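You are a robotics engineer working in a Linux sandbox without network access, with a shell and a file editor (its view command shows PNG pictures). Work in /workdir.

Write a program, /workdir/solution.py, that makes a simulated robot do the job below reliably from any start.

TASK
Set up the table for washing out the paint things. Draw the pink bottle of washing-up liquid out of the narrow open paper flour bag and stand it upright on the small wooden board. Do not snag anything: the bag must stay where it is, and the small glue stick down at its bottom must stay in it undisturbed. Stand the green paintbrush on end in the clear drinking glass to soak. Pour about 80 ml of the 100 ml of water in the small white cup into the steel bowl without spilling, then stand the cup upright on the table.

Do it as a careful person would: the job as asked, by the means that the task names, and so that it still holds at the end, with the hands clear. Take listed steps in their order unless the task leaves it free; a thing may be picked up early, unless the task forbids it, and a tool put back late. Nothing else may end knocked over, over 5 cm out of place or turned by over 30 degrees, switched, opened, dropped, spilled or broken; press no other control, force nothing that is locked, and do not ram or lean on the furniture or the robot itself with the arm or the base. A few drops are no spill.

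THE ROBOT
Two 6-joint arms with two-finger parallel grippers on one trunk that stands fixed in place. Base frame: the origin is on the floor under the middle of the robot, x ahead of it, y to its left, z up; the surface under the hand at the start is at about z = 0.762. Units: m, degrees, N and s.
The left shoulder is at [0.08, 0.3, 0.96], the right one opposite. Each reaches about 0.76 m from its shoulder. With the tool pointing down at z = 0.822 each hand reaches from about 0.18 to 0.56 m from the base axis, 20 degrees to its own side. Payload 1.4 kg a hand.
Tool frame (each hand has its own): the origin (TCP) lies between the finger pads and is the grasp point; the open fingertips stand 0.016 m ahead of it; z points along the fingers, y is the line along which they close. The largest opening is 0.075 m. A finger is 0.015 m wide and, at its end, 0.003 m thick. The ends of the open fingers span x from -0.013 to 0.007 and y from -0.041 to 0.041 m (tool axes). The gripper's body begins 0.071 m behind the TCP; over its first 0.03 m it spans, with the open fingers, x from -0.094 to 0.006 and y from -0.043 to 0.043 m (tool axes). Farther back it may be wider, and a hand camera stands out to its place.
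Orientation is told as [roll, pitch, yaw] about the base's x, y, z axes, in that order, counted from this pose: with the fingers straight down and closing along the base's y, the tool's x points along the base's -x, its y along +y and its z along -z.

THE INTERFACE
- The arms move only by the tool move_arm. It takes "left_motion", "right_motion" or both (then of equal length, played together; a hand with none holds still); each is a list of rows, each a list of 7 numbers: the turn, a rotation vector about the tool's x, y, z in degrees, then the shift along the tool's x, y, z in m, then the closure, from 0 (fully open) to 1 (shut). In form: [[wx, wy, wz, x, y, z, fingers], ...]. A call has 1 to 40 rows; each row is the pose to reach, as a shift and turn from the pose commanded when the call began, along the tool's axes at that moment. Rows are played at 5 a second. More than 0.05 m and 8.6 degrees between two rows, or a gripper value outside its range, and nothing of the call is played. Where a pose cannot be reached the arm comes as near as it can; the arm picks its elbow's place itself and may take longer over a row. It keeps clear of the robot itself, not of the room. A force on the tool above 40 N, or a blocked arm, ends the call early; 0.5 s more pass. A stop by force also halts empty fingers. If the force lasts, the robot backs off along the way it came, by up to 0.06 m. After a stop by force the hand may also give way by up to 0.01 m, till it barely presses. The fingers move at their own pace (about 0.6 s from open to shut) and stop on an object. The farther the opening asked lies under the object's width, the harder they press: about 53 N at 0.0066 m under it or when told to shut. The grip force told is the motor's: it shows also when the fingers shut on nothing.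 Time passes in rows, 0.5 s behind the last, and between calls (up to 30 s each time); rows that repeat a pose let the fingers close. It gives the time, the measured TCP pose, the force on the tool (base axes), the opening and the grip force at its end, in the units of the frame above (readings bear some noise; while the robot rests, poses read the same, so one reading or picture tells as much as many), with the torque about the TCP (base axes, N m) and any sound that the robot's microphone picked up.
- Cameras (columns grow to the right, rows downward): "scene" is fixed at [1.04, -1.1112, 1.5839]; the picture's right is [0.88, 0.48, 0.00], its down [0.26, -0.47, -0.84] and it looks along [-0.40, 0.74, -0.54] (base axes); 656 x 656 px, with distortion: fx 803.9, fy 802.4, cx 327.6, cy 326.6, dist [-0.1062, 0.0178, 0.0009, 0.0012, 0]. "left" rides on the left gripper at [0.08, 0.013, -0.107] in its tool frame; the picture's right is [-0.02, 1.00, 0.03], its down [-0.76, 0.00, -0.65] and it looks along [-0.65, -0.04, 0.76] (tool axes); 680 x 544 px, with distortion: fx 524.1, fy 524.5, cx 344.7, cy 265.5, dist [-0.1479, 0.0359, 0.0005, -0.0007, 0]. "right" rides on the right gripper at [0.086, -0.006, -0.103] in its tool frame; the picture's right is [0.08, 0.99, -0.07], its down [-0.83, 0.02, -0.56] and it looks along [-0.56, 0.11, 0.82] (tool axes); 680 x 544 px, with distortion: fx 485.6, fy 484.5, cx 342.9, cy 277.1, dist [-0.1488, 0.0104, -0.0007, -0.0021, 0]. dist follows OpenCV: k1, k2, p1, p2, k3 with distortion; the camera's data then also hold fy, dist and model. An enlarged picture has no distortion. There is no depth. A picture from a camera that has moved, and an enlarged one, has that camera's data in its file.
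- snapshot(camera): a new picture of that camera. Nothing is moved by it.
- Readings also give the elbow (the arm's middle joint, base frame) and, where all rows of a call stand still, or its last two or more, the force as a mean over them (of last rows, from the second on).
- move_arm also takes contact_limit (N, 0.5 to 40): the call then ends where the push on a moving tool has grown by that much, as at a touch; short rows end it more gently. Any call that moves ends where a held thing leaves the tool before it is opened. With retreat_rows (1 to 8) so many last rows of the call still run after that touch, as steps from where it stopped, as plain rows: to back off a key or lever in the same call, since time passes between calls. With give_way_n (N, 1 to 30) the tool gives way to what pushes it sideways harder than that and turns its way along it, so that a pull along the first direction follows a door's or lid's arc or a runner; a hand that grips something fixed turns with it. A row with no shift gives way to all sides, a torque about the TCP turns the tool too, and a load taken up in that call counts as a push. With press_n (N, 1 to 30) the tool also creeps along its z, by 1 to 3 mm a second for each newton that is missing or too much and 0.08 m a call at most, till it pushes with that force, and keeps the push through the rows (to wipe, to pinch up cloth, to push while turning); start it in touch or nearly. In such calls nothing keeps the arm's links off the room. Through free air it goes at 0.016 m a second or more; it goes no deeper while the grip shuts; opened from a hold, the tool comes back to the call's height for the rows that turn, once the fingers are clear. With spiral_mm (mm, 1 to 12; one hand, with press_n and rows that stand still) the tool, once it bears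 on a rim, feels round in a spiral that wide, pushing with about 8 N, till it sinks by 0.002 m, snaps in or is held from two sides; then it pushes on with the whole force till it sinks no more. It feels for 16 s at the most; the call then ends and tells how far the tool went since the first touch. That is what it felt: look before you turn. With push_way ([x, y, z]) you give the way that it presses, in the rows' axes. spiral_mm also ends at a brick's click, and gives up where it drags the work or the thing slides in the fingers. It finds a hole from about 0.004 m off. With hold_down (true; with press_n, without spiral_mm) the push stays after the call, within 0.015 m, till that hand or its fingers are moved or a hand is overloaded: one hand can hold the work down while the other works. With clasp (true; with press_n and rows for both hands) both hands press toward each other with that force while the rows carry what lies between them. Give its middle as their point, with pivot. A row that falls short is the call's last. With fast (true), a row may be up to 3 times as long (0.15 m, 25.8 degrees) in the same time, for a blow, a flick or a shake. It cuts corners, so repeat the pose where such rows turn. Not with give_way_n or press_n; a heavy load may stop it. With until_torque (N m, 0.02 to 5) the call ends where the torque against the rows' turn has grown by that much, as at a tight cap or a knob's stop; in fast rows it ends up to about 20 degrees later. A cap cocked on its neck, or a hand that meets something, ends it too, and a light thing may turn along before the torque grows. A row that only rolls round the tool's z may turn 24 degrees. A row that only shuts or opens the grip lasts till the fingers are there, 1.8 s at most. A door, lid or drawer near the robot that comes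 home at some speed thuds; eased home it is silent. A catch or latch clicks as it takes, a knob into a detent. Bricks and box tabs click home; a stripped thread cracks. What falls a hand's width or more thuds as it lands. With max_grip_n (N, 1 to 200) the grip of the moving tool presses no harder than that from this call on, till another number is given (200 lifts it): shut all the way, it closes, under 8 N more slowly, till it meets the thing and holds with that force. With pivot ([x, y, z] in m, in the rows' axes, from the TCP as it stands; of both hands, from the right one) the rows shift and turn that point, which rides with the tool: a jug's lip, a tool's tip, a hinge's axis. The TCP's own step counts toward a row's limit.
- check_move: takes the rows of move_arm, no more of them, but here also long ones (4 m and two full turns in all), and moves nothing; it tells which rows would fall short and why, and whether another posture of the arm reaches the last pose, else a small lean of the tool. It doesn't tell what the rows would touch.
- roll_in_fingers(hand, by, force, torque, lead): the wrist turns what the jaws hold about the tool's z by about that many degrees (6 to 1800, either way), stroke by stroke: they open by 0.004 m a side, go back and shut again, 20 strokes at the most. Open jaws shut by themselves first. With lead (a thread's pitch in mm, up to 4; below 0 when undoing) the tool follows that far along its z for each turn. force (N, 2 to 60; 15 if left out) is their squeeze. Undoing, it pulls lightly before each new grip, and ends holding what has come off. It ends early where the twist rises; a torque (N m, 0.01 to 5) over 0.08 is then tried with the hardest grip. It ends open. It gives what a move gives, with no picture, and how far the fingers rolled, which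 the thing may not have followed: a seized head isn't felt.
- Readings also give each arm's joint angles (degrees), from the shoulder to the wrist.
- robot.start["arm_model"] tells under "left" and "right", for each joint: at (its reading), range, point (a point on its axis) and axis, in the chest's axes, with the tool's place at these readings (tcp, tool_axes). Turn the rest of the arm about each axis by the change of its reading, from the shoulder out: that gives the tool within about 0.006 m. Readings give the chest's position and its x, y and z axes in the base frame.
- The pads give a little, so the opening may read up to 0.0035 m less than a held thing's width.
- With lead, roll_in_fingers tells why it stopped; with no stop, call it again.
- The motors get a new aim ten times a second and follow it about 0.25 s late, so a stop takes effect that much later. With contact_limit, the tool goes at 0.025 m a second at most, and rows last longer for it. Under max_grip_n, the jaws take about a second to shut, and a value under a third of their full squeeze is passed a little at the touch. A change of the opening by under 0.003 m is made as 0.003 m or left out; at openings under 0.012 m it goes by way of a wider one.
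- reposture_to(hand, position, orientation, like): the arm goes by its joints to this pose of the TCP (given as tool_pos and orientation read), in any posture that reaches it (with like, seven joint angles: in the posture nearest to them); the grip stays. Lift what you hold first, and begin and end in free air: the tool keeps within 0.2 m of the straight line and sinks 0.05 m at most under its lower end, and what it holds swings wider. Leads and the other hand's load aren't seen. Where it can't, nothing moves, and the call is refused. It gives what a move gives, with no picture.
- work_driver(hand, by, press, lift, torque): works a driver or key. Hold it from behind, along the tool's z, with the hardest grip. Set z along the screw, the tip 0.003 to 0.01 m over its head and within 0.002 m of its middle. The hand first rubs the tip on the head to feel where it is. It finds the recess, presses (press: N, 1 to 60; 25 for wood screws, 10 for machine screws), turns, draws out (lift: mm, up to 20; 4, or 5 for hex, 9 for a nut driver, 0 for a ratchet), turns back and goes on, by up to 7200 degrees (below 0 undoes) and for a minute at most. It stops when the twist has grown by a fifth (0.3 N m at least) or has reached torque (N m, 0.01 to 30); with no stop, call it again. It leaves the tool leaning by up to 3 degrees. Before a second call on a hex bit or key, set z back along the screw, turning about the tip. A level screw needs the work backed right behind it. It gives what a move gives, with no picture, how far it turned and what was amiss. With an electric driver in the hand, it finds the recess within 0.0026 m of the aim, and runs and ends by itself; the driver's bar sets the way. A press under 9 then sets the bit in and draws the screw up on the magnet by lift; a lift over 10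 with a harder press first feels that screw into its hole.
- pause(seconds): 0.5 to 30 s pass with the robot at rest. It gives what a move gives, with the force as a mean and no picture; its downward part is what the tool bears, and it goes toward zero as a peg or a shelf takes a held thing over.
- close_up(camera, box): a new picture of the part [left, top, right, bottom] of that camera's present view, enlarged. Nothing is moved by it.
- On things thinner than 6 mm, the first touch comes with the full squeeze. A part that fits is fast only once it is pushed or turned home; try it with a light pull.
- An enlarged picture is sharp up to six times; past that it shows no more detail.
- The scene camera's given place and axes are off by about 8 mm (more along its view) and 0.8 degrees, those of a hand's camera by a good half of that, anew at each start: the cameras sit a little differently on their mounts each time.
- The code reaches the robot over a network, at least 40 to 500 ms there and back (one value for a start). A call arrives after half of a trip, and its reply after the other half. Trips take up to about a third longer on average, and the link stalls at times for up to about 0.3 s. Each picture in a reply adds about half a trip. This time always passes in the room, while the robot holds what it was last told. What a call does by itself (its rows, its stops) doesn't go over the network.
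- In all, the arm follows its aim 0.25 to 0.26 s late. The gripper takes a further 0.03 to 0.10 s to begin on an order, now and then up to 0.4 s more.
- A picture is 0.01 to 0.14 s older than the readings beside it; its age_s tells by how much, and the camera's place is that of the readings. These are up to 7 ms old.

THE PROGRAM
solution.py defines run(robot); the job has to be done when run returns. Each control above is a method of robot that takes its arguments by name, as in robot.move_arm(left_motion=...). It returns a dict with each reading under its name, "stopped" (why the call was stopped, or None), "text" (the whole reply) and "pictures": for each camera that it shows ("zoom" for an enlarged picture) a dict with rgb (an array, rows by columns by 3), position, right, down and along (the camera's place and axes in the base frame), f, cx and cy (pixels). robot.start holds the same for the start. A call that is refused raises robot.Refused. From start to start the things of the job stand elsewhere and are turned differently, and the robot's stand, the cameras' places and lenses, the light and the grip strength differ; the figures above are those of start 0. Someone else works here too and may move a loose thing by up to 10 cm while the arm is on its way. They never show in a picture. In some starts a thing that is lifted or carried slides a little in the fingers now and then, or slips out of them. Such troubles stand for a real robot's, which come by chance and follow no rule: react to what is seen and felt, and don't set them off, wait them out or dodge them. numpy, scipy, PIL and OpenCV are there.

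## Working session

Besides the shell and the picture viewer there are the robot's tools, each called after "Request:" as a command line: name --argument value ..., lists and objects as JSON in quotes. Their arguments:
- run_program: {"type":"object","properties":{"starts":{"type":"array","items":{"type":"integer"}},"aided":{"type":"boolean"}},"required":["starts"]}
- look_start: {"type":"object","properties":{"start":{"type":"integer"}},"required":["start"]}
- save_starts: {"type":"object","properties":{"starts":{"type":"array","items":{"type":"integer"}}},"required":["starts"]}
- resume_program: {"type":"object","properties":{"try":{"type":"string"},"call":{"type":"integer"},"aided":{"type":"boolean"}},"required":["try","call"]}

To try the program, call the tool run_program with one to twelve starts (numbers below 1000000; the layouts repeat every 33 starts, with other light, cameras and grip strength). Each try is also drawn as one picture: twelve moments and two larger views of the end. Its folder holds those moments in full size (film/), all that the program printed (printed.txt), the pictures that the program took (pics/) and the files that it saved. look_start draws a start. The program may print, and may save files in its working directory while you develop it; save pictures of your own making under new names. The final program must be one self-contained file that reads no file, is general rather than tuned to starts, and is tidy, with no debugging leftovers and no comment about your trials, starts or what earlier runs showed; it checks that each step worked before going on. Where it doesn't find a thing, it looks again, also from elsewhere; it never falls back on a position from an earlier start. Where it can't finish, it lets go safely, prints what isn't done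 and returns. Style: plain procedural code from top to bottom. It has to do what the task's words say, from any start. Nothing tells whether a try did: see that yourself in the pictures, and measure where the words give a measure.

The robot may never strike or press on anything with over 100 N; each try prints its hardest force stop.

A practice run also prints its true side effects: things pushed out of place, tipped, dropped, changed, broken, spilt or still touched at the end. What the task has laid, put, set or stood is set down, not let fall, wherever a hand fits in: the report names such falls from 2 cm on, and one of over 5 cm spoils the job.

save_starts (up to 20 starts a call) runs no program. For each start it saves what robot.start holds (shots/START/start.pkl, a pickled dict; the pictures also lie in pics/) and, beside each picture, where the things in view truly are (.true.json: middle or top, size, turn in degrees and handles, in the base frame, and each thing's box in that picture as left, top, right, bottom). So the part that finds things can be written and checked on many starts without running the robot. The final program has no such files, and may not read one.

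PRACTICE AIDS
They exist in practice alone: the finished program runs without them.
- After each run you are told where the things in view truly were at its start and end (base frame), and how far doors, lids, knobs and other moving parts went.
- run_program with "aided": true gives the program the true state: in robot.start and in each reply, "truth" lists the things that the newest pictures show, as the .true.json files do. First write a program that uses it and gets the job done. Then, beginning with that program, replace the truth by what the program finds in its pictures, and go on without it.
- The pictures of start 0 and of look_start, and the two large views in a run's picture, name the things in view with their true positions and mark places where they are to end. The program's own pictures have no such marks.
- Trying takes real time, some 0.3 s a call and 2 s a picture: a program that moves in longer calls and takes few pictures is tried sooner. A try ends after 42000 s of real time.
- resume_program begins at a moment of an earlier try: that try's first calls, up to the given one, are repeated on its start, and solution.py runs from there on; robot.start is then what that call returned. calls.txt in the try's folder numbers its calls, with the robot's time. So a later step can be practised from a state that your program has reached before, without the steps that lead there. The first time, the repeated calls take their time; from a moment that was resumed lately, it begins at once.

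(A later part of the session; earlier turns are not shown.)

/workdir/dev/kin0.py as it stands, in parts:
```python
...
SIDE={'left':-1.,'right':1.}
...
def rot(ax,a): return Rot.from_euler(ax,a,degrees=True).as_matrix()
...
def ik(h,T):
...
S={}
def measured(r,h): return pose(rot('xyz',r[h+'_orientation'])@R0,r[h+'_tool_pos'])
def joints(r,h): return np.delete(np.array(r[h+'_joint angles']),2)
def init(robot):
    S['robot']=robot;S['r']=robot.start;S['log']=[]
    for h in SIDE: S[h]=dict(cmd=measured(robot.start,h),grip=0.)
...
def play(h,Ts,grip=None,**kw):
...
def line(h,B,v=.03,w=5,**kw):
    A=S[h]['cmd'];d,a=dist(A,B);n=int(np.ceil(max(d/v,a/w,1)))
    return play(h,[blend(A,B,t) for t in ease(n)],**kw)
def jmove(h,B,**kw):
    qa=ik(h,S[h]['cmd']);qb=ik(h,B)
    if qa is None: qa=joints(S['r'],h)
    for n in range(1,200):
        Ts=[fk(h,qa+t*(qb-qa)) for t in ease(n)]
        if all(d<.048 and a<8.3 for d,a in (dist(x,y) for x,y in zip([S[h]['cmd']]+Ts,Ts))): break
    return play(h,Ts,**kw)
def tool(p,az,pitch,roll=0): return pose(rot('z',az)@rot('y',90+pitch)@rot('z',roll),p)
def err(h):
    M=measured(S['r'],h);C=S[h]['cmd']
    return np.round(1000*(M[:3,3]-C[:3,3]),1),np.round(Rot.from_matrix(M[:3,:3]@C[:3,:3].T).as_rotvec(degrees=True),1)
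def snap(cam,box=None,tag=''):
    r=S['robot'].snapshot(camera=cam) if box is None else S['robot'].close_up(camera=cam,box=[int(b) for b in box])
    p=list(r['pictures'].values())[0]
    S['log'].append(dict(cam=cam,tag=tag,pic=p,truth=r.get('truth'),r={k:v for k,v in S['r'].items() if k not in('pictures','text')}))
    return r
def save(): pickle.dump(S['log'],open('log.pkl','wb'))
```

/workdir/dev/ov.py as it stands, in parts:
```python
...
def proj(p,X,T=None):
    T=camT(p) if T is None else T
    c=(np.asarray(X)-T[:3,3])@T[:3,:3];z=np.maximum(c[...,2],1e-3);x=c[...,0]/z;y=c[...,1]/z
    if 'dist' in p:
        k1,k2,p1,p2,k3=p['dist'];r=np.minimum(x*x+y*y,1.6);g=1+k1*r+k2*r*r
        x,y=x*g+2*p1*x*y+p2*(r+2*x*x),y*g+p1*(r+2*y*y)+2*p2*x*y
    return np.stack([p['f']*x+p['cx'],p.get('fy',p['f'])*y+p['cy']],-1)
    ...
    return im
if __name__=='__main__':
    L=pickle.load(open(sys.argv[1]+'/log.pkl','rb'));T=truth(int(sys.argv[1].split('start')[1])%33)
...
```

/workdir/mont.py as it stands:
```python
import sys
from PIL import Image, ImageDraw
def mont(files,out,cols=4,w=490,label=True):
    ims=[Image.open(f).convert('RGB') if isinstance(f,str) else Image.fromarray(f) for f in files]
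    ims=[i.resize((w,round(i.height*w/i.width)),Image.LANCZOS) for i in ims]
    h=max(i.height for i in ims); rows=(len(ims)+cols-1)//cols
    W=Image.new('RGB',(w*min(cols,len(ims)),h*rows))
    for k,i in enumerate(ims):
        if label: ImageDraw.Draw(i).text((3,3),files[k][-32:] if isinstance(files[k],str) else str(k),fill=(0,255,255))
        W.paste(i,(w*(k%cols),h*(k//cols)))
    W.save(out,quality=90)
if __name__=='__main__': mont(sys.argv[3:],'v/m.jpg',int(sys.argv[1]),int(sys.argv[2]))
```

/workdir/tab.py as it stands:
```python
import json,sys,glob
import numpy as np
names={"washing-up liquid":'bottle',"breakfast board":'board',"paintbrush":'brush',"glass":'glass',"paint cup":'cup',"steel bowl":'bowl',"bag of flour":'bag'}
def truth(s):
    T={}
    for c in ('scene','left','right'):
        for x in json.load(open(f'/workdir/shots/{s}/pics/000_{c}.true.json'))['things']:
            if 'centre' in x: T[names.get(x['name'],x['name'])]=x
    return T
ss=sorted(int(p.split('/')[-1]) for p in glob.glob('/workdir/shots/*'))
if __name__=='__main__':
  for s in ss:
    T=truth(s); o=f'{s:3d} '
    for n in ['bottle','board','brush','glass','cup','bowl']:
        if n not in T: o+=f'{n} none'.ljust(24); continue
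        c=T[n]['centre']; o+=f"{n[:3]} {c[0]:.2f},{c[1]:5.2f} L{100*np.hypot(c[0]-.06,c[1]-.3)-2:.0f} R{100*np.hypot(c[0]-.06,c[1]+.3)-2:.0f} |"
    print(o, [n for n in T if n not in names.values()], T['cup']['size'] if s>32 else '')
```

View /workdir/v/m.jpg

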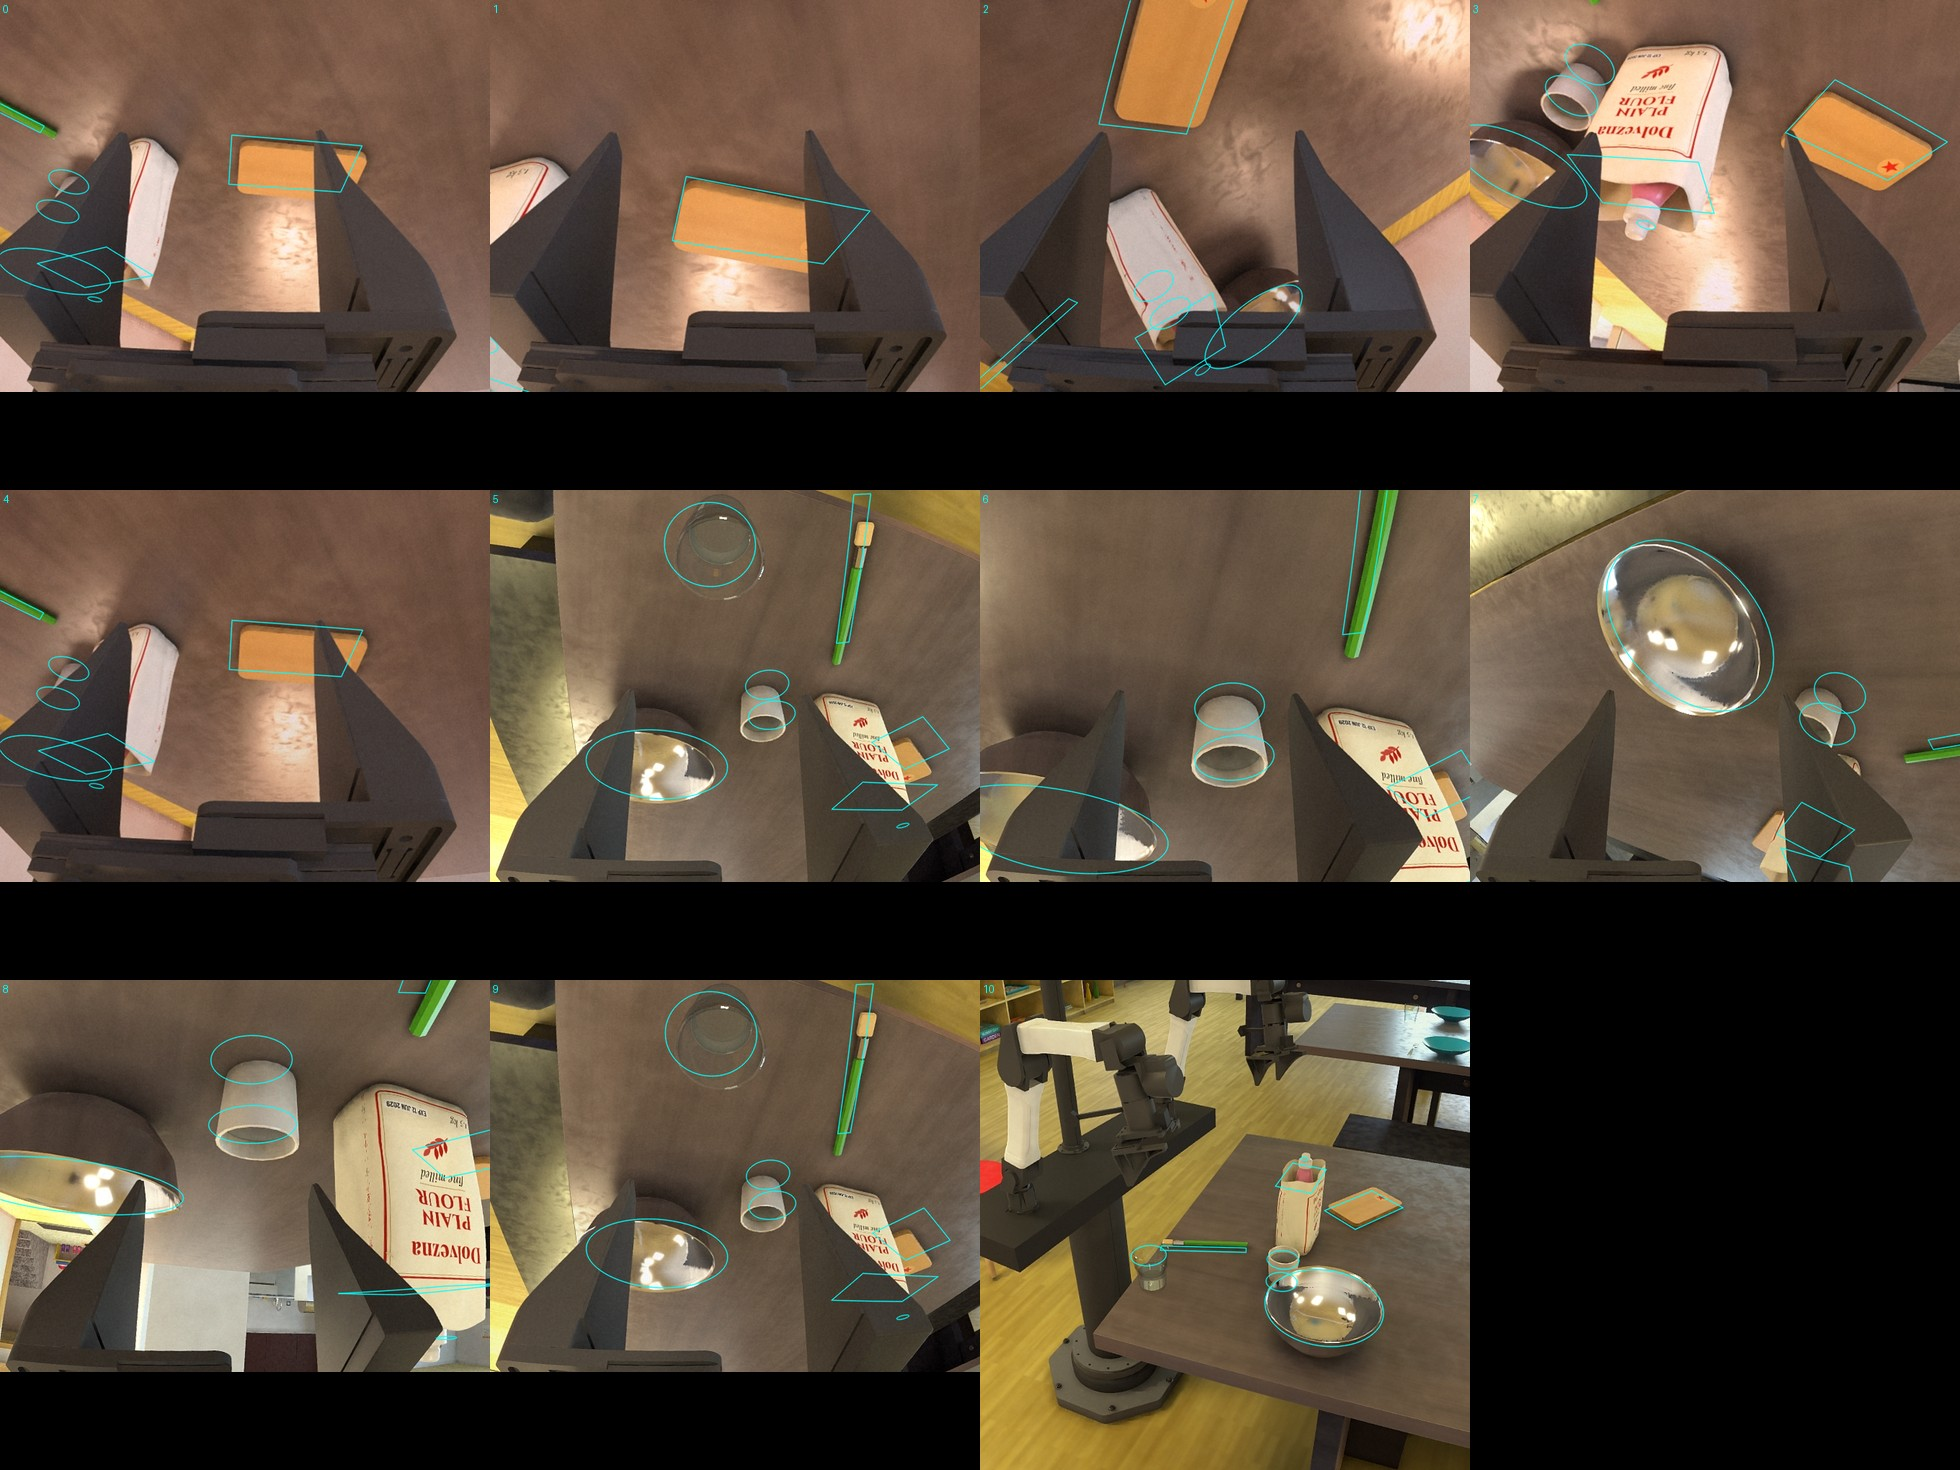

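```bash
cd /workdir; cat >> dev/kin0.py <<'E'
OUT=[]
def log(*a):
    OUT.append(' '.join(str(x) for x in a));open('log.txt','w').write('\n'.join(OUT)+'\n')
def tr(r,n):
    for t in r.get('truth') or []:
        if n in t['name'] and 'centre' in t: return t
def zoom(X,half,tag=''):
    p=S['robot'].start['pictures']['scene'];d=np.array(X)-p['position'];z=d@p['along']
    x,y=d@p['right']/z,d@p['down']/z;g=1+p['dist'][0]*(x*x+y*y)
    u,v,s=p['cx']+p['f']*x*g,p['cy']+p['f']*y*g,p['f']*half/z
    return snap('scene',np.clip([u-s,v-s,u+s,v+s],0,655),tag)
def settle(h,T,n=2):
    for i in range(n):
        M=measured(S['r'],h);C=S[h]['cmd'].copy();C[:3,3]+=T[:3,3]-M[:3,3];play(h,[C])
        log('  settle',np.round(1000*(measured(S['r'],h)[:3,3]-T[:3,3]),1))
def sh(T,d): T=T.copy();T[:3,3]+=d;return T
E
cat > dev/exp2.py <<'E'
def run(robot):
    init(robot)
    b=tr(robot.start,'washing');bd=tr(robot.start,'board');cup=tr(robot.start,'cup');bowl=tr(robot.start,'bowl');zt=cup['foot_top_z'][0]
    for h in SIDE:
        T=S[h]['cmd'].copy();T[2,3]=.98;line(h,T)
    h='left'
    p=robot.start['pictures'][h];log('cam in tool',np.linalg.inv(measured(robot.start,h))@np.r_[p['position'],1])
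    for r_ in (.70,.71,.72,.73,.74,.75,.76):
        D=np.linalg.inv(S[h]['cmd'])@tool([.08+r_,.3,.96],0,0)
        log(r_,ik(h,tool([.08+r_,.3,.96],0,0)),robot.check_move(left_motion=[[*Rot.from_matrix(D[:3,:3]).as_rotvec(degrees=True),*D[:3,3],0]])['text'])
    T=tool([.62,.36,zt+.13],5,15);jmove(h,T)
    r=line(h,sh(T,[0,0,-.075]),v=.005,contact_limit=6);log('touch',r['left_tool_pos'],r['left_orientation'],r['left_force'],r['stopped'])
    zoom(measured(r,h)[:3,3]+[-.08,0,0],.16,'camtouch')
    line(h,sh(T,[0,0,.12]))
    c=np.array(b['centre']);az=np.degrees(np.arctan2(c[1]-.3,c[0]-.06))
    G=tool([c[0],c[1],zt+.205],az,10)
    jmove(h,sh(G,[-.04,.02,.05]));snap(h,tag='prebottle')
    line(h,G,v=.015);settle(h,G);snap(h,tag='atbottle');zoom(G[:3,3],.08)
    r=play(h,[S[h]['cmd']],grip=1.);log('grip',r['left_finger_gap'],r['left_finger_force'],r['left_tool_pos']);r=snap(h);log(tr(r,'washing'))
    r=line(h,sh(S[h]['cmd'],[0,0,.225]),v=.015);log('lift',err(h),r['left_force']);snap(h);r=zoom(G[:3,3]+[0,0,.12],.15,'bottle');log(tr(r,'washing'),tr(r,'bag'),S['r']['left_tool_pos'])
    c=np.array(bd['centre']);az=np.degrees(np.arctan2(c[1]-.3,c[0]-.06))
    G=tool([c[0]-.02,c[1],zt+.214],az,10)
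    line(h,tool([.64,.2,zt+.40],az,10));line(h,sh(G,[0,0,.04]));snap(h);r=zoom(G[:3,3]+[0,0,-.07],.15,'bottle');log(tr(r,'washing'),S['r']['left_tool_pos'],err(h))
    r=line(h,sh(G,[0,0,-.01]),v=.005,contact_limit=8);log('set',r['left_tool_pos'],r['left_force'],r['stopped'])
    r=snap(h);log(tr(r,'washing'))
    play(h,[S[h]['cmd']],grip=0.);line(h,sh(G,[-.08,0,.05]));r=zoom(G[:3,3]+[0,0,-.09],.15,'bottle');log(tr(r,'washing'))
    h='right'
    c=np.array(cup['centre']);az=np.degrees(np.arctan2(c[1]+.3,c[0]-.06))
    G=tool([c[0],c[1],zt+.04],az,45)
    jmove(h,sh(G,[-.02,0,.12]));snap(h,tag='precup');line(h,sh(G,[0,0,.05]),v=.015);settle(h,sh(G,[0,0,.05]));snap(h,tag='precup')
    r=line(h,sh(S[h]['cmd'],[0,0,-.05]),v=.005,contact_limit=10);snap(h)
    r=play(h,[S[h]['cmd']],grip=1.,max_grip_n=25);log('grip',r['right_finger_gap'],r['right_finger_force'],r['right_tool_pos']);r=snap(h);log(tr(r,'cup'))
    line(h,sh(G,[0,0,.14]),v=.015);r=snap(h);log(tr(r,'cup'),S['r']['right_tool_pos'])
    c=np.array(bowl['centre']);A=tool([c[0]-.09,c[1]+.03,zt+.17],0,45);A0=sh(A,[-.04,0,0])
    line(h,A0,v=.015)
    ax=rot('z',-25)@[1,0,0]
    for t in (30,45,55,62,66):
        T=A.copy();T[:3,:3]=Rot.from_rotvec(ax*t,degrees=True).as_matrix()@A[:3,:3];T[0,3]+=.03*min(1,t/45)
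        line(h,T,w=2.5);r=robot.pause(seconds=1.5);snap(h);r=zoom(T[:3,3]-[0,0,.05],.13);log(t,ik(h,T),tr(r,'cup'),tr(r,'bowl'),err(h))
    line(h,A0,w=4);line(h,sh(G,[0,0,.14]),v=.02);line(h,sh(G,[0,0,.02]),v=.02)
    r=line(h,sh(G,[0,0,-.01]),v=.005,contact_limit=6);play(h,[S[h]['cmd']],grip=0.);line(h,sh(G,[0,0,.14]),v=.02);snap(h);zoom(cup['centre'],.06)
    save()
E
cat dev/kin0.py dev/exp2.py > solution.py
```

```text
(no output)
```

Request:
run_program --starts '[0]' --aided true

```text
start 0: the program ran to its end; ended at 90 s after 75 calls; force stops 0; side effects: flour bag tipped; steel bowl was pushed out of place; glue was pushed out of place; flour bag was pushed out of place; picture: runs/005_start0/film.png
truly, at the start (base frame, m): washing-up liquid middle [0.626, 0.025, 0.878], turned -85.0 degrees; breakfast board middle [0.724, 0.238, 0.768], turned -26.0 degrees; paintbrush middle [0.442, -0.113, 0.769], turned -154.0 degrees; glass top [0.419, -0.296, 0.771], turned 50.0 degrees; paint cup middle [0.652, -0.131, 0.792], turned -92.0 degrees; steel bowl middle [0.794, -0.268, 0.808], turned -100.0 degrees; glass middle [0.419, -0.296, 0.81], turned 50.0 degrees; bag of flour middle [0.628, 0.01, 0.856], turned -85.0 degrees
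truly, at the end (base frame, m): washing-up liquid middle [0.699, 0.249, 0.887], turned -68.0 degrees; breakfast board middle [0.725, 0.238, 0.768], turned -26.0 degrees; paintbrush middle [0.442, -0.113, 0.769], turned -154.0 degrees; glass top [0.419, -0.296, 0.771], turned 50.0 degrees; paint cup middle [0.655, -0.135, 0.792], turned -93.0 degrees; steel bowl middle [0.754, -0.251, 0.808], turned -69.0 degrees; wall table top [1.603, 0.216, 0.762], turned -81.0 degrees; bag of flour middle [0.622, 0.136, 0.831], turned -119.0 degrees; glass middle [0.419, -0.296, 0.81], turned 50.0 degrees
STOP stopped in row 13 (left hand): the force on the tool changed by as much as was asked; the commanded pose now lies on the row's line, as far along as the tool got []
STOP stopped in row 4 (right hand): the force on the tool changed by as much as was asked; the commanded pose now lies on the row's line, as far along as the tool got []
```

```bash
cd /workdir; d=$(ls -d runs/* | tail -1); cat $d/log.txt; python3 mont.py 6 330 $(ls $d/pics/*.png | tail -n +4)
```

```text
cam in tool [ 0.07967301  0.01241703 -0.10625506  1.        ]
0.7 [ -0.          58.62783632  66.87503868 -35.502875    90.
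  -0.        ] every row is in reach
0.71 [ -0.          61.2622367   61.69332628 -32.95556297  90.
  -0.        ] every row is in reach
0.72 [ -0.          64.18308613  55.91931052 -30.10239665  90.
  -0.        ] every row is in reach
0.73 [ -0.          67.53169033  49.26449958 -26.79618991  90.
  -0.        ] every row is in reach
0.74 [ -0.          71.61963119  41.09205372 -22.71168491  90.
  -0.        ] every row is in reach
0.75 [ -0.          77.54916502  29.14739896 -16.69656398  90.
  -0.        ] every row is in reach
0.76 None left hand would fall short: row 1 (row 1: the arm is stretched; short by 0.006 m and 1.0 degrees; no clear posture reaches the last pose from here)
touch [0.6203, 0.3592, 0.8345] [0.2, -75.1, 4.6] [-0.5, 0.8, 0.7] stopped in row 13 (left hand): the force on the tool changed by as much as was asked; the commanded pose now lies on the row's line, as far along as the tool got
  settle [ 2.5 -0.7  5.4]
  settle [ 2.8 -0.7  5.3]
grip 0.0294 53.1 [0.6276, 0.0222, 0.9719]
{'name': 'washing-up liquid', 'centre': [0.629, 0.028, 0.878], 'size': [0.078, 0.05, 0.225], 'yaw': -86.0, 'tilt': 1, 'foot_top_z': [0.765, 0.992]}
lift (array([ -5.8,   1.3, -56.8]), array([ 3.7,  8.6, -0.1])) [-7.9, 4.0, -10.0]
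{'name': 'washing-up liquid', 'centre': [0.619, 0.029, 1.028], 'size': [0.078, 0.05, 0.225], 'yaw': -88.0, 'tilt': 1, 'foot_top_z': [0.915, 1.141]} {'name': 'bag of flour', 'centre': [0.628, 0.011, 0.856], 'size': [0.121, 0.081, 0.188], 'yaw': -85.0, 'tilt': 0, 'foot_top_z': [0.762, 0.95]} [0.6181, 0.0228, 1.1237]
{'name': 'washing-up liquid', 'centre': [0.693, 0.246, 0.888], 'size': [0.078, 0.05, 0.225], 'yaw': -68.0, 'tilt': 2, 'foot_top_z': [0.773, 1.002]} [0.6948, 0.2402, 0.9824] (array([ -9.2,   2.2, -33.6]), array([1.5, 6.8, 0.3]))
set [0.7051, 0.239, 0.9809] [-1.3, -0.5, 3.2] None
{'name': 'washing-up liquid', 'centre': [0.703, 0.245, 0.888], 'size': [0.078, 0.05, 0.225], 'yaw': -68.0, 'tilt': 2, 'foot_top_z': [0.773, 1.002]}
{'name': 'washing-up liquid', 'centre': [0.699, 0.249, 0.887], 'size': [0.078, 0.05, 0.225], 'yaw': -68.0, 'tilt': 0, 'foot_top_z': [0.774, 0.999]}
  settle [ 0.4 -0.5 -3.3]
  settle [ 1.6  0.  -1.1]
grip 0.0629 20.6 [0.6528, -0.1306, 0.8083]
{'name': 'paint cup', 'centre': [0.652, -0.13, 0.792], 'size': [0.068, 0.068, 0.06], 'yaw': -92.0, 'tilt': 0, 'foot_top_z': [0.762, 0.822]}
{'name': 'paint cup', 'centre': [0.643, -0.133, 0.889], 'size': [0.068, 0.068, 0.06], 'yaw': -92.0, 'tilt': 4, 'foot_top_z': [0.856, 0.922]} [0.6448, -0.1333, 0.9068]
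30 [-0.10210917 54.0847082  58.02036482  6.78172982 73.40297104 21.79057193] {'name': 'paint cup', 'centre': [0.72, -0.231, 0.891], 'size': [0.068, 0.068, 0.06], 'yaw': -110.0, 'tilt': 26, 'foot_top_z': [0.847, 0.934]} {'name': 'steel bowl', 'centre': [0.794, -0.269, 0.808], 'size': [0.22, 0.22, 0.092], 'yaw': -100.0, 'tilt': 0, 'foot_top_z': [0.762, 0.854]} (array([ -6.6,  -0.1, -21. ]), array([-0.7,  3.3, -0.3]))
45 [ -2.47167842  55.3593974   65.77545013 -12.66831433  65.70143329
  34.19302882] {'name': 'paint cup', 'centre': [0.736, -0.226, 0.887], 'size': [0.068, 0.068, 0.06], 'yaw': -111.0, 'tilt': 41, 'foot_top_z': [0.84, 0.934]} {'name': 'steel bowl', 'centre': [0.794, -0.269, 0.808], 'size': [0.22, 0.22, 0.092], 'yaw': -100.0, 'tilt': 0, 'foot_top_z': [0.762, 0.854]} (array([ -3.9,   1.4, -24.8]), array([-0.7,  3.9, -0.2]))
55 [ -3.6191018   56.83178005  71.18867961 -27.55437535  62.26788947
  43.86739796] {'name': 'paint cup', 'centre': [0.742, -0.223, 0.89], 'size': [0.068, 0.068, 0.06], 'yaw': -110.0, 'tilt': 51, 'foot_top_z': [0.843, 0.938]} {'name': 'steel bowl', 'centre': [0.794, -0.269, 0.808], 'size': [0.22, 0.22, 0.092], 'yaw': -100.0, 'tilt': 0, 'foot_top_z': [0.762, 0.854]} (array([ -0.8,   1.9, -21.9]), array([-0.4,  3.4, -0.5]))
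62 [ -4.17899251  59.02177675  73.29415217 -37.84360408  60.86250529
  51.14866901] {'name': 'paint cup', 'centre': [0.744, -0.222, 0.894], 'size': [0.068, 0.068, 0.06], 'yaw': -109.0, 'tilt': 59, 'foot_top_z': [0.847, 0.941]} {'name': 'steel bowl', 'centre': [0.794, -0.269, 0.808], 'size': [0.22, 0.22, 0.092], 'yaw': -100.0, 'tilt': 0, 'foot_top_z': [0.762, 0.854]} (array([ -0.6,   2.2, -20. ]), array([-0.4,  3. , -0.1]))
66 [ -4.40255868  60.66122255  73.86185336 -43.56116593  60.46171533
  55.42383434] {'name': 'paint cup', 'centre': [0.746, -0.222, 0.894], 'size': [0.068, 0.068, 0.06], 'yaw': -108.0, 'tilt': 63, 'foot_top_z': [0.847, 0.941]} {'name': 'steel bowl', 'centre': [0.794, -0.269, 0.808], 'size': [0.22, 0.22, 0.092], 'yaw': -100.0, 'tilt': 0, 'foot_top_z': [0.762, 0.854]} (array([  0.4,   1.7, -20.5]), array([-0.8,  2.9, -0.3]))
```

View /workdir/v/m.jpg

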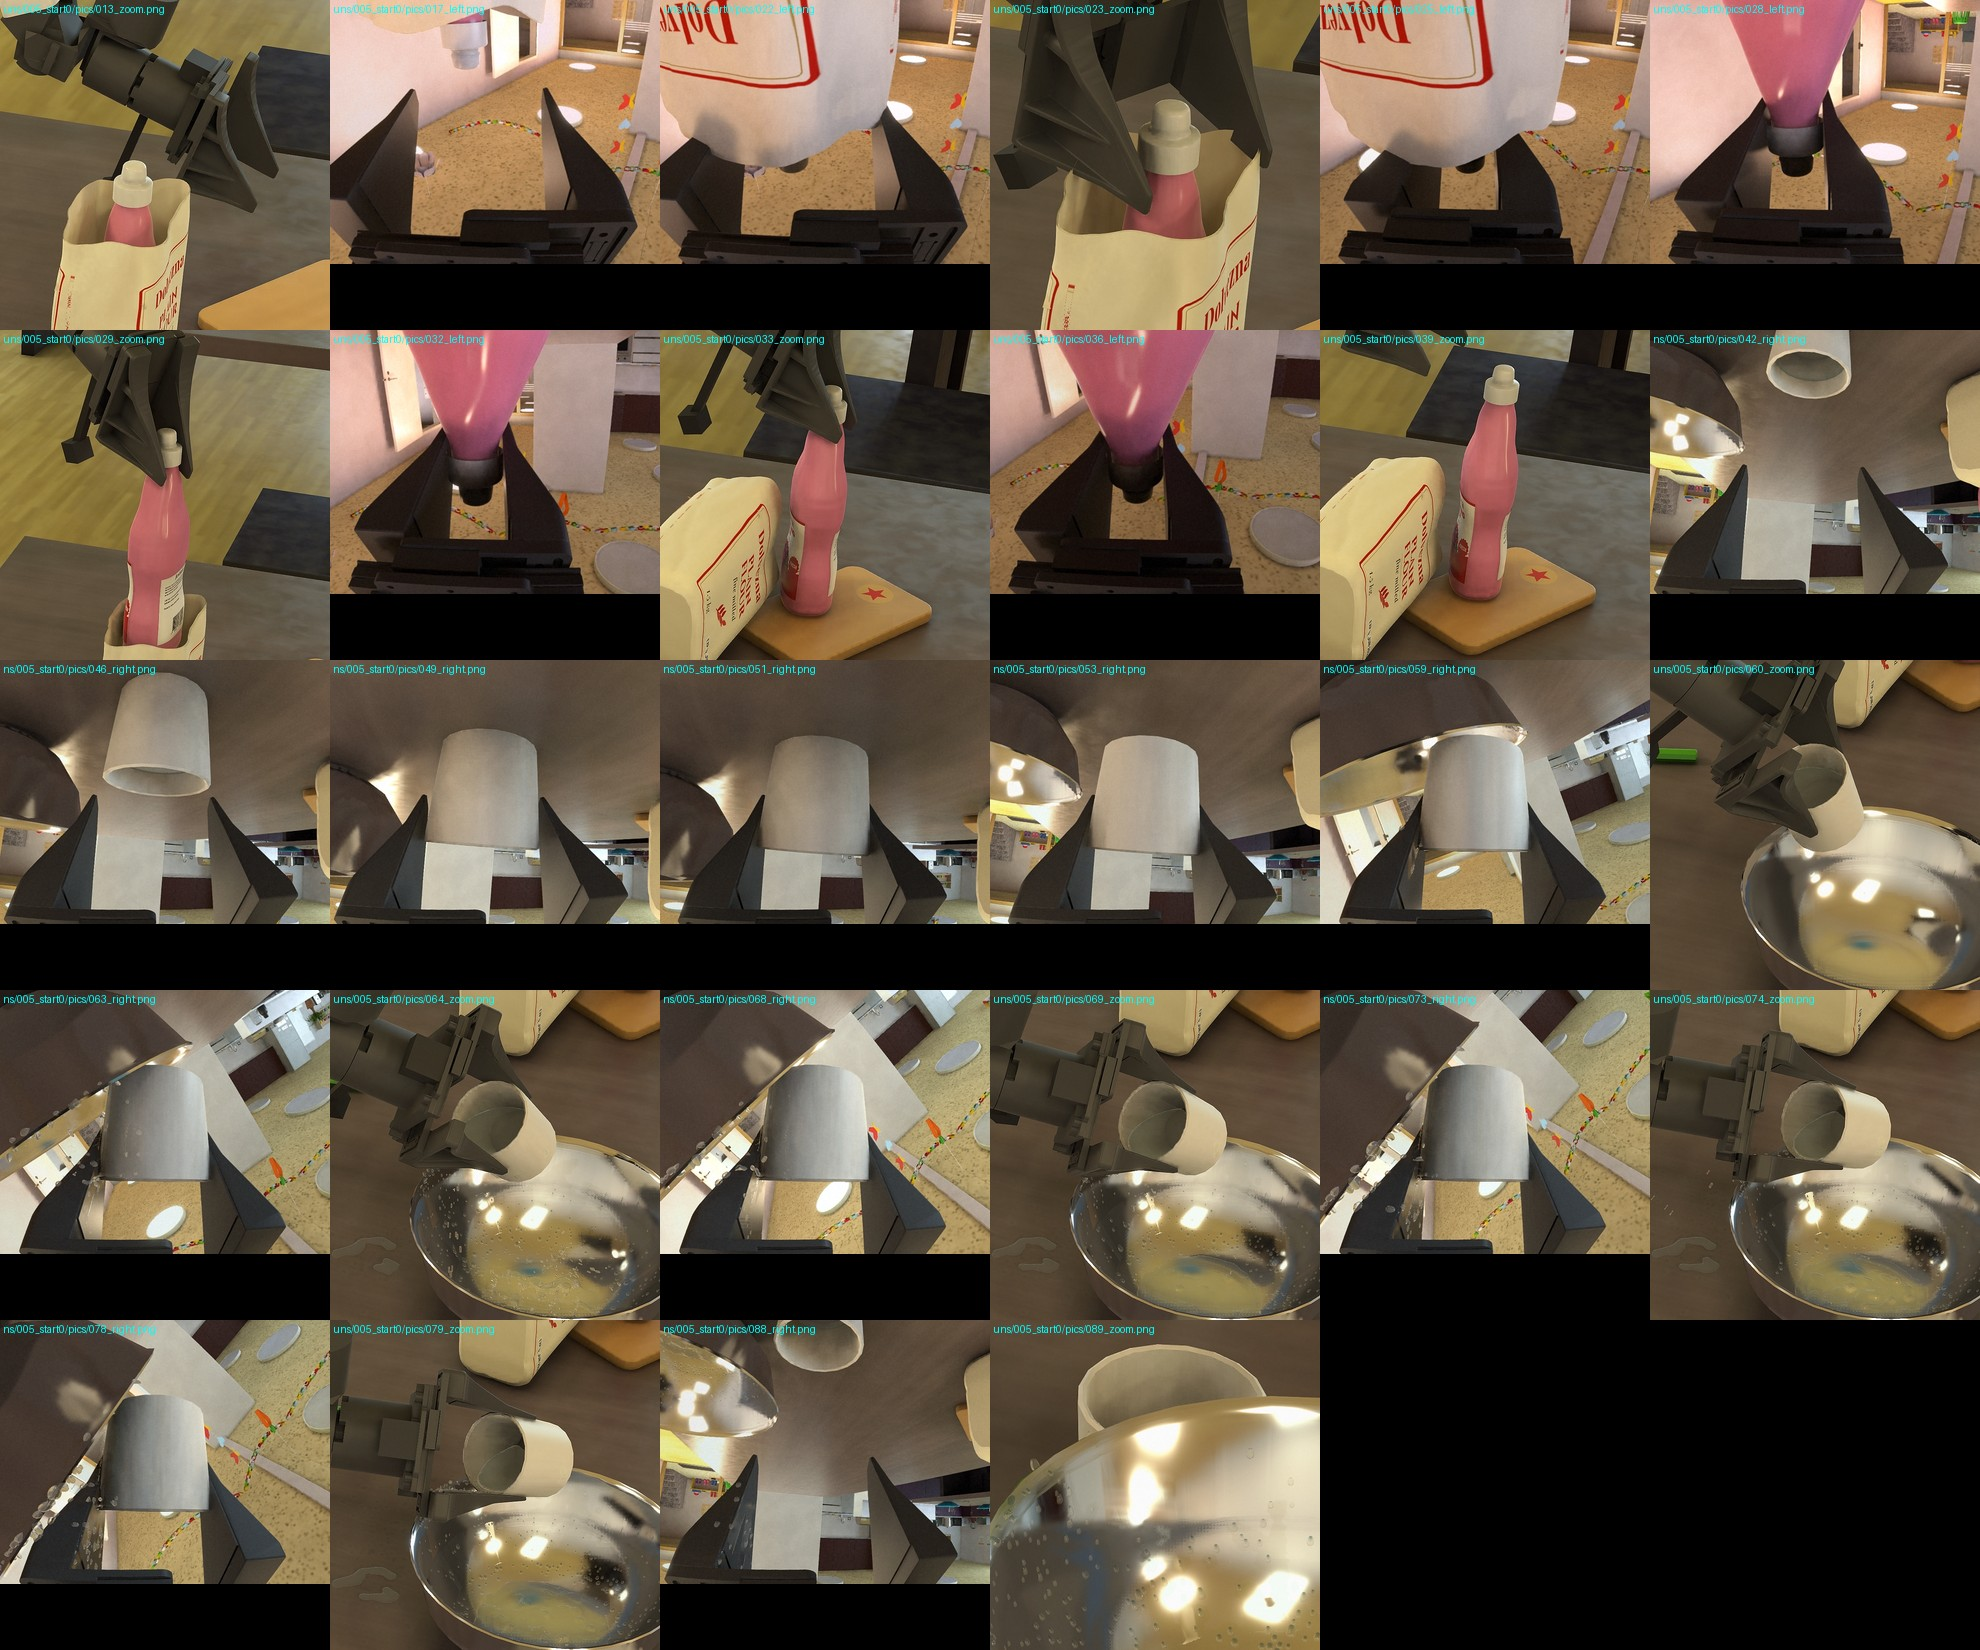

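```bash
cd /workdir
python3 - <<'E'
import sys;sys.path.insert(0,'dev')
from ov import *
L=pickle.load(open('runs/005_start0/log.pkl','rb'))
zt=.762
az=np.degrees(np.arctan2(.025-.3,.626-.06))
for i in (2,4,5,7,9): print(i,joints(L[i]['r'],'left'),L[i]['r']['left_force'],L[i]['r']['left_moment'],L[i]['r']['left_orientation'])
M=measured(L[5]['r'],'left');C=tool(M[:3,3]-np.array([-5.8,1.3,-56.8])/1000,az,10);print(joints(L[5]['r'],'left')-ik('left',C))
for i in range(14,26):print(i,joints(L[i]['r'],'right'),L[i]['r']['right_force'],L[i]['r'].get('right_mean force'))
E
python3 mont.py 3 656 runs/005_start0/pics/{013_zoom,039_zoom,079_zoom}.png
```

```text
2 [ 26.   37.1  95.6 -34.9  90.6   0.1] [1.5, -0.8, 2.9] [0.0, 0.05, -0.02] [0.1, -82.2, -25.5]
4 [ 26.1  37.1  95.6 -34.9  90.1   0.2] [-0.4, 0.6, 2.0] [0.09, 0.01, 0.0] [-1.1, -82.2, -24.9]
5 [26.5 34.  54.6 20.8 90.4  0.6] [-7.9, 4.0, -10.0] [-0.09, -0.08, -0.02] [-1.2, -70.6, -24.8]
7 [  5.6  37.2  84.1 -14.5  90.7  -0.7] [1.3, -0.2, -1.1] [0.12, 0.14, 0.01] [3.0, -73.1, -8.0]
9 [  5.6  39.3  88.4 -28.7  90.6  -0.1] [-1.3, -0.5, 3.2] [0.04, 0.2, 0.01] [1.6, -81.0, -6.5]
[ 0.09364604  1.55085142  2.44632483  5.40246129 -0.08533854  0.51441964]
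14 [15.9 57.6 67.5 10.  90.   0.1] [-2.9, -1.0, 1.6] [-2.16, -0.77, 1.52]
15 [15.9 53.5 50.1 35.6 89.9  0.1] [6.1, 1.1, -3.0] None
16 [ 0.1 55.1 58.3  8.9 74.2 21.4] [-10.6, 0.2, -1.3] None
17 [ 0.1 55.1 58.3  8.9 74.2 21.4] [-10.6, 0.2, -1.3] None
18 [-2.2 57.1 65.  -9.4 66.4 33.5] [-6.3, 0.5, -0.1] None
19 [-2.2 57.1 65.  -9.4 66.4 33.5] [-6.3, 0.5, -0.1] None
20 [ -3.2  58.5  70.2 -24.6  63.3  43.4] [0.9, 0.2, 0.1] None
21 [ -3.2  58.5  70.2 -24.6  63.3  43.4] [0.9, 0.2, 0.1] None
22 [ -3.9  60.4  72.6 -35.2  61.3  50.5] [0.2, 0.1, 0.4] None
23 [ -3.9  60.4  72.6 -35.2  61.3  50.5] [0.2, 0.1, 0.4] None
24 [ -4.1  62.   73.2 -40.9  61.2  54.3] [-1.2, 0.3, 1.0] None
25 [ -4.1  62.   73.2 -40.9  61.2  54.3] [-1.2, 0.3, 1.0] None
```

View /workdir/v/m.jpg

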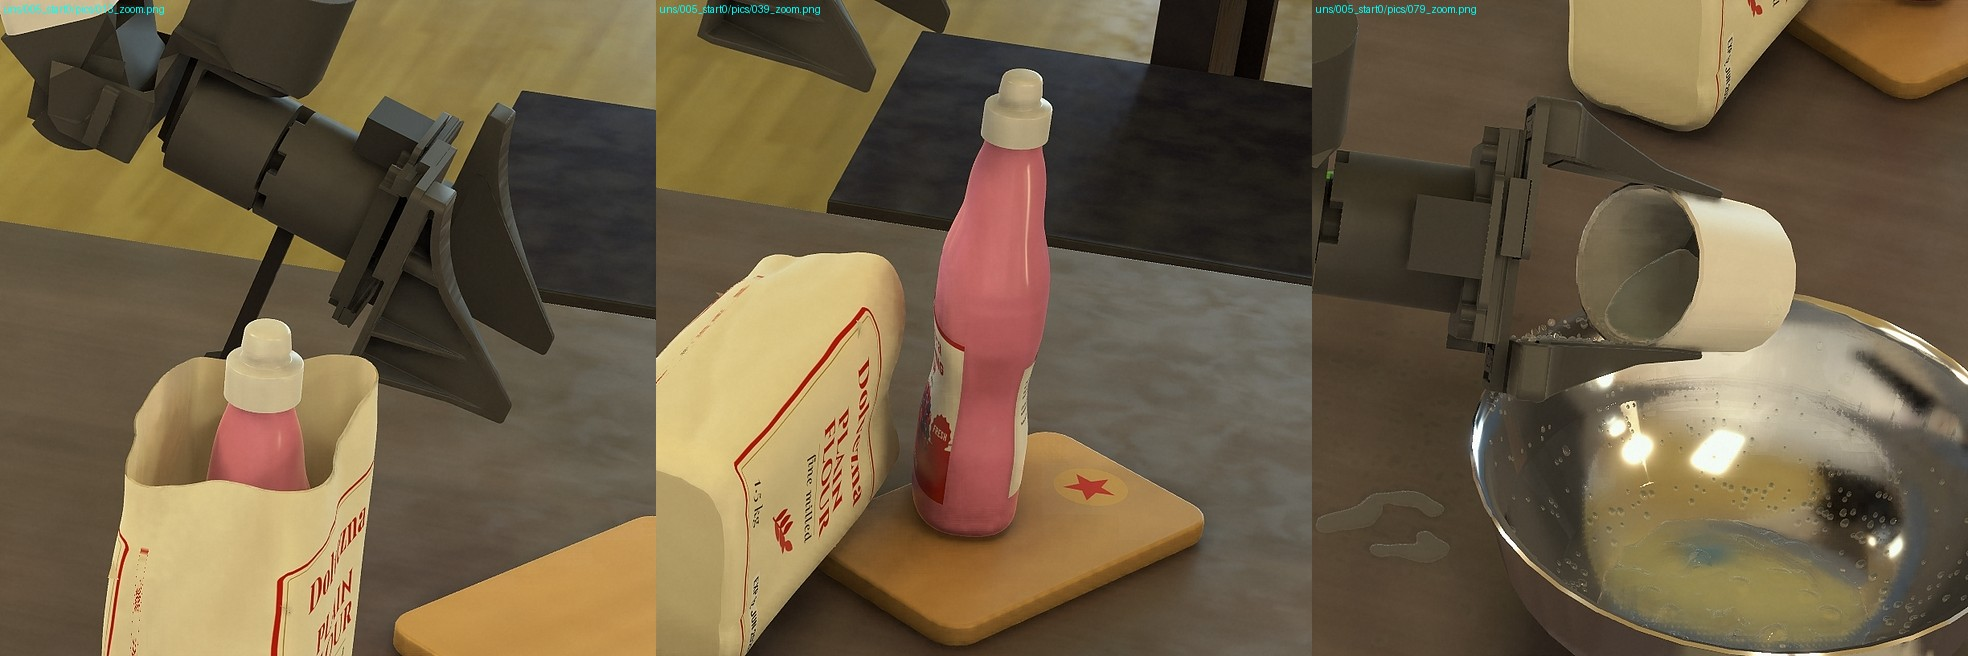

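```bash
cd /workdir; cat > dev/metric.py <<'E'
import sys;sys.path.insert(0,'dev')
from ov import *
import json
from PIL import Image
def load(f):
    p=json.load(open(f+'.json'));p={k:(np.array(v) if isinstance(v,list) else v) for k,v in p.items()};p['rgb']=np.array(Image.open(f+'.png').convert('RGB'));return p
def metric(p,O,U,V,ur,vr,ppm,step=10,gain=1):
    u=np.arange(ur[0],ur[1],1/ppm);v=np.arange(vr[1],vr[0],-1/ppm)
    X=np.array(O)+(u[None,:,None]*np.array(U)+v[:,None,None]*np.array(V))/1000
    m=proj(p,X).astype(np.float32);im=cv2.remap(p['rgb'],m[...,0],m[...,1],cv2.INTER_CUBIC);im=np.clip(im*float(gain),0,255).astype(np.uint8)
    for a in range(-300,300,step):
        for b in range(-300,300,step):
            if ur[0]<a<ur[1] and vr[0]<b<vr[1]: cv2.circle(im,(round((a-ur[0])*ppm),round((vr[1]-b)*ppm)),1,(0,255,255) if a and b else (255,0,0),-1)
        if vr[0]<a<vr[1]: cv2.putText(im,str(a),(0,round((vr[1]-a)*ppm)+4),0,.4,(255,255,0))
        if ur[0]<a<ur[1]: cv2.putText(im,str(a),(round((a-ur[0])*ppm)-8,10),0,.35,(255,255,0))
    return im
def side(p,c,z,*a,**k):
    d=np.array(c[:2])-p['position'][:2];d/=np.linalg.norm(d);return metric(p,[c[0],c[1],z],[d[1],-d[0],0],[0,0,1],*a,**k)
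if __name__=='__main__':
    T=truth(0);ims=[]
    def sc(f):
        p=load(f);p['position']=p['position']+[0,0,-.0085];return p
    ims.append(side(sc('runs/003_start0/pics/002_zoom'),T['cup']['centre'],.762,(-50,50),(-20,85),6))
    ims.append(side(sc('runs/003_start0/pics/003_zoom'),T['glass']['centre'],.762,(-65,65),(-20,125),5,gain=2))
    ims.append(side(sc('runs/003_start0/pics/008_zoom'),T['bottle']['centre'],.765,(-40,40),(150,240),8))
    ims.append(side(sc('runs/005_start0/pics/039_zoom'),[.699,.249],.774,(-120,120),(-20,240),3))
    p=load('shots/0/pics/000_right');a=np.radians(-154)
    ims.append(metric(sc('runs/003_start0/pics/004_zoom'),T['brush']['centre'],[np.cos(a),np.sin(a),0],[-np.sin(a),np.cos(a),0],(-115,115),(-40,40),3))
    d=pickle.load(open('shots/0/start.pkl','rb'));M=measured(d,'left')
    ims.append(metric(d['pictures']['left'],M[:3,3]+.007*M[:3,0],M[:3,1],M[:3,2],(-80,80),(-90,30),4,gain=2.5))
    mont(ims,'v/m.jpg',3,656,False)
E
python3 dev/metric.py
```

```text
(no output)
```

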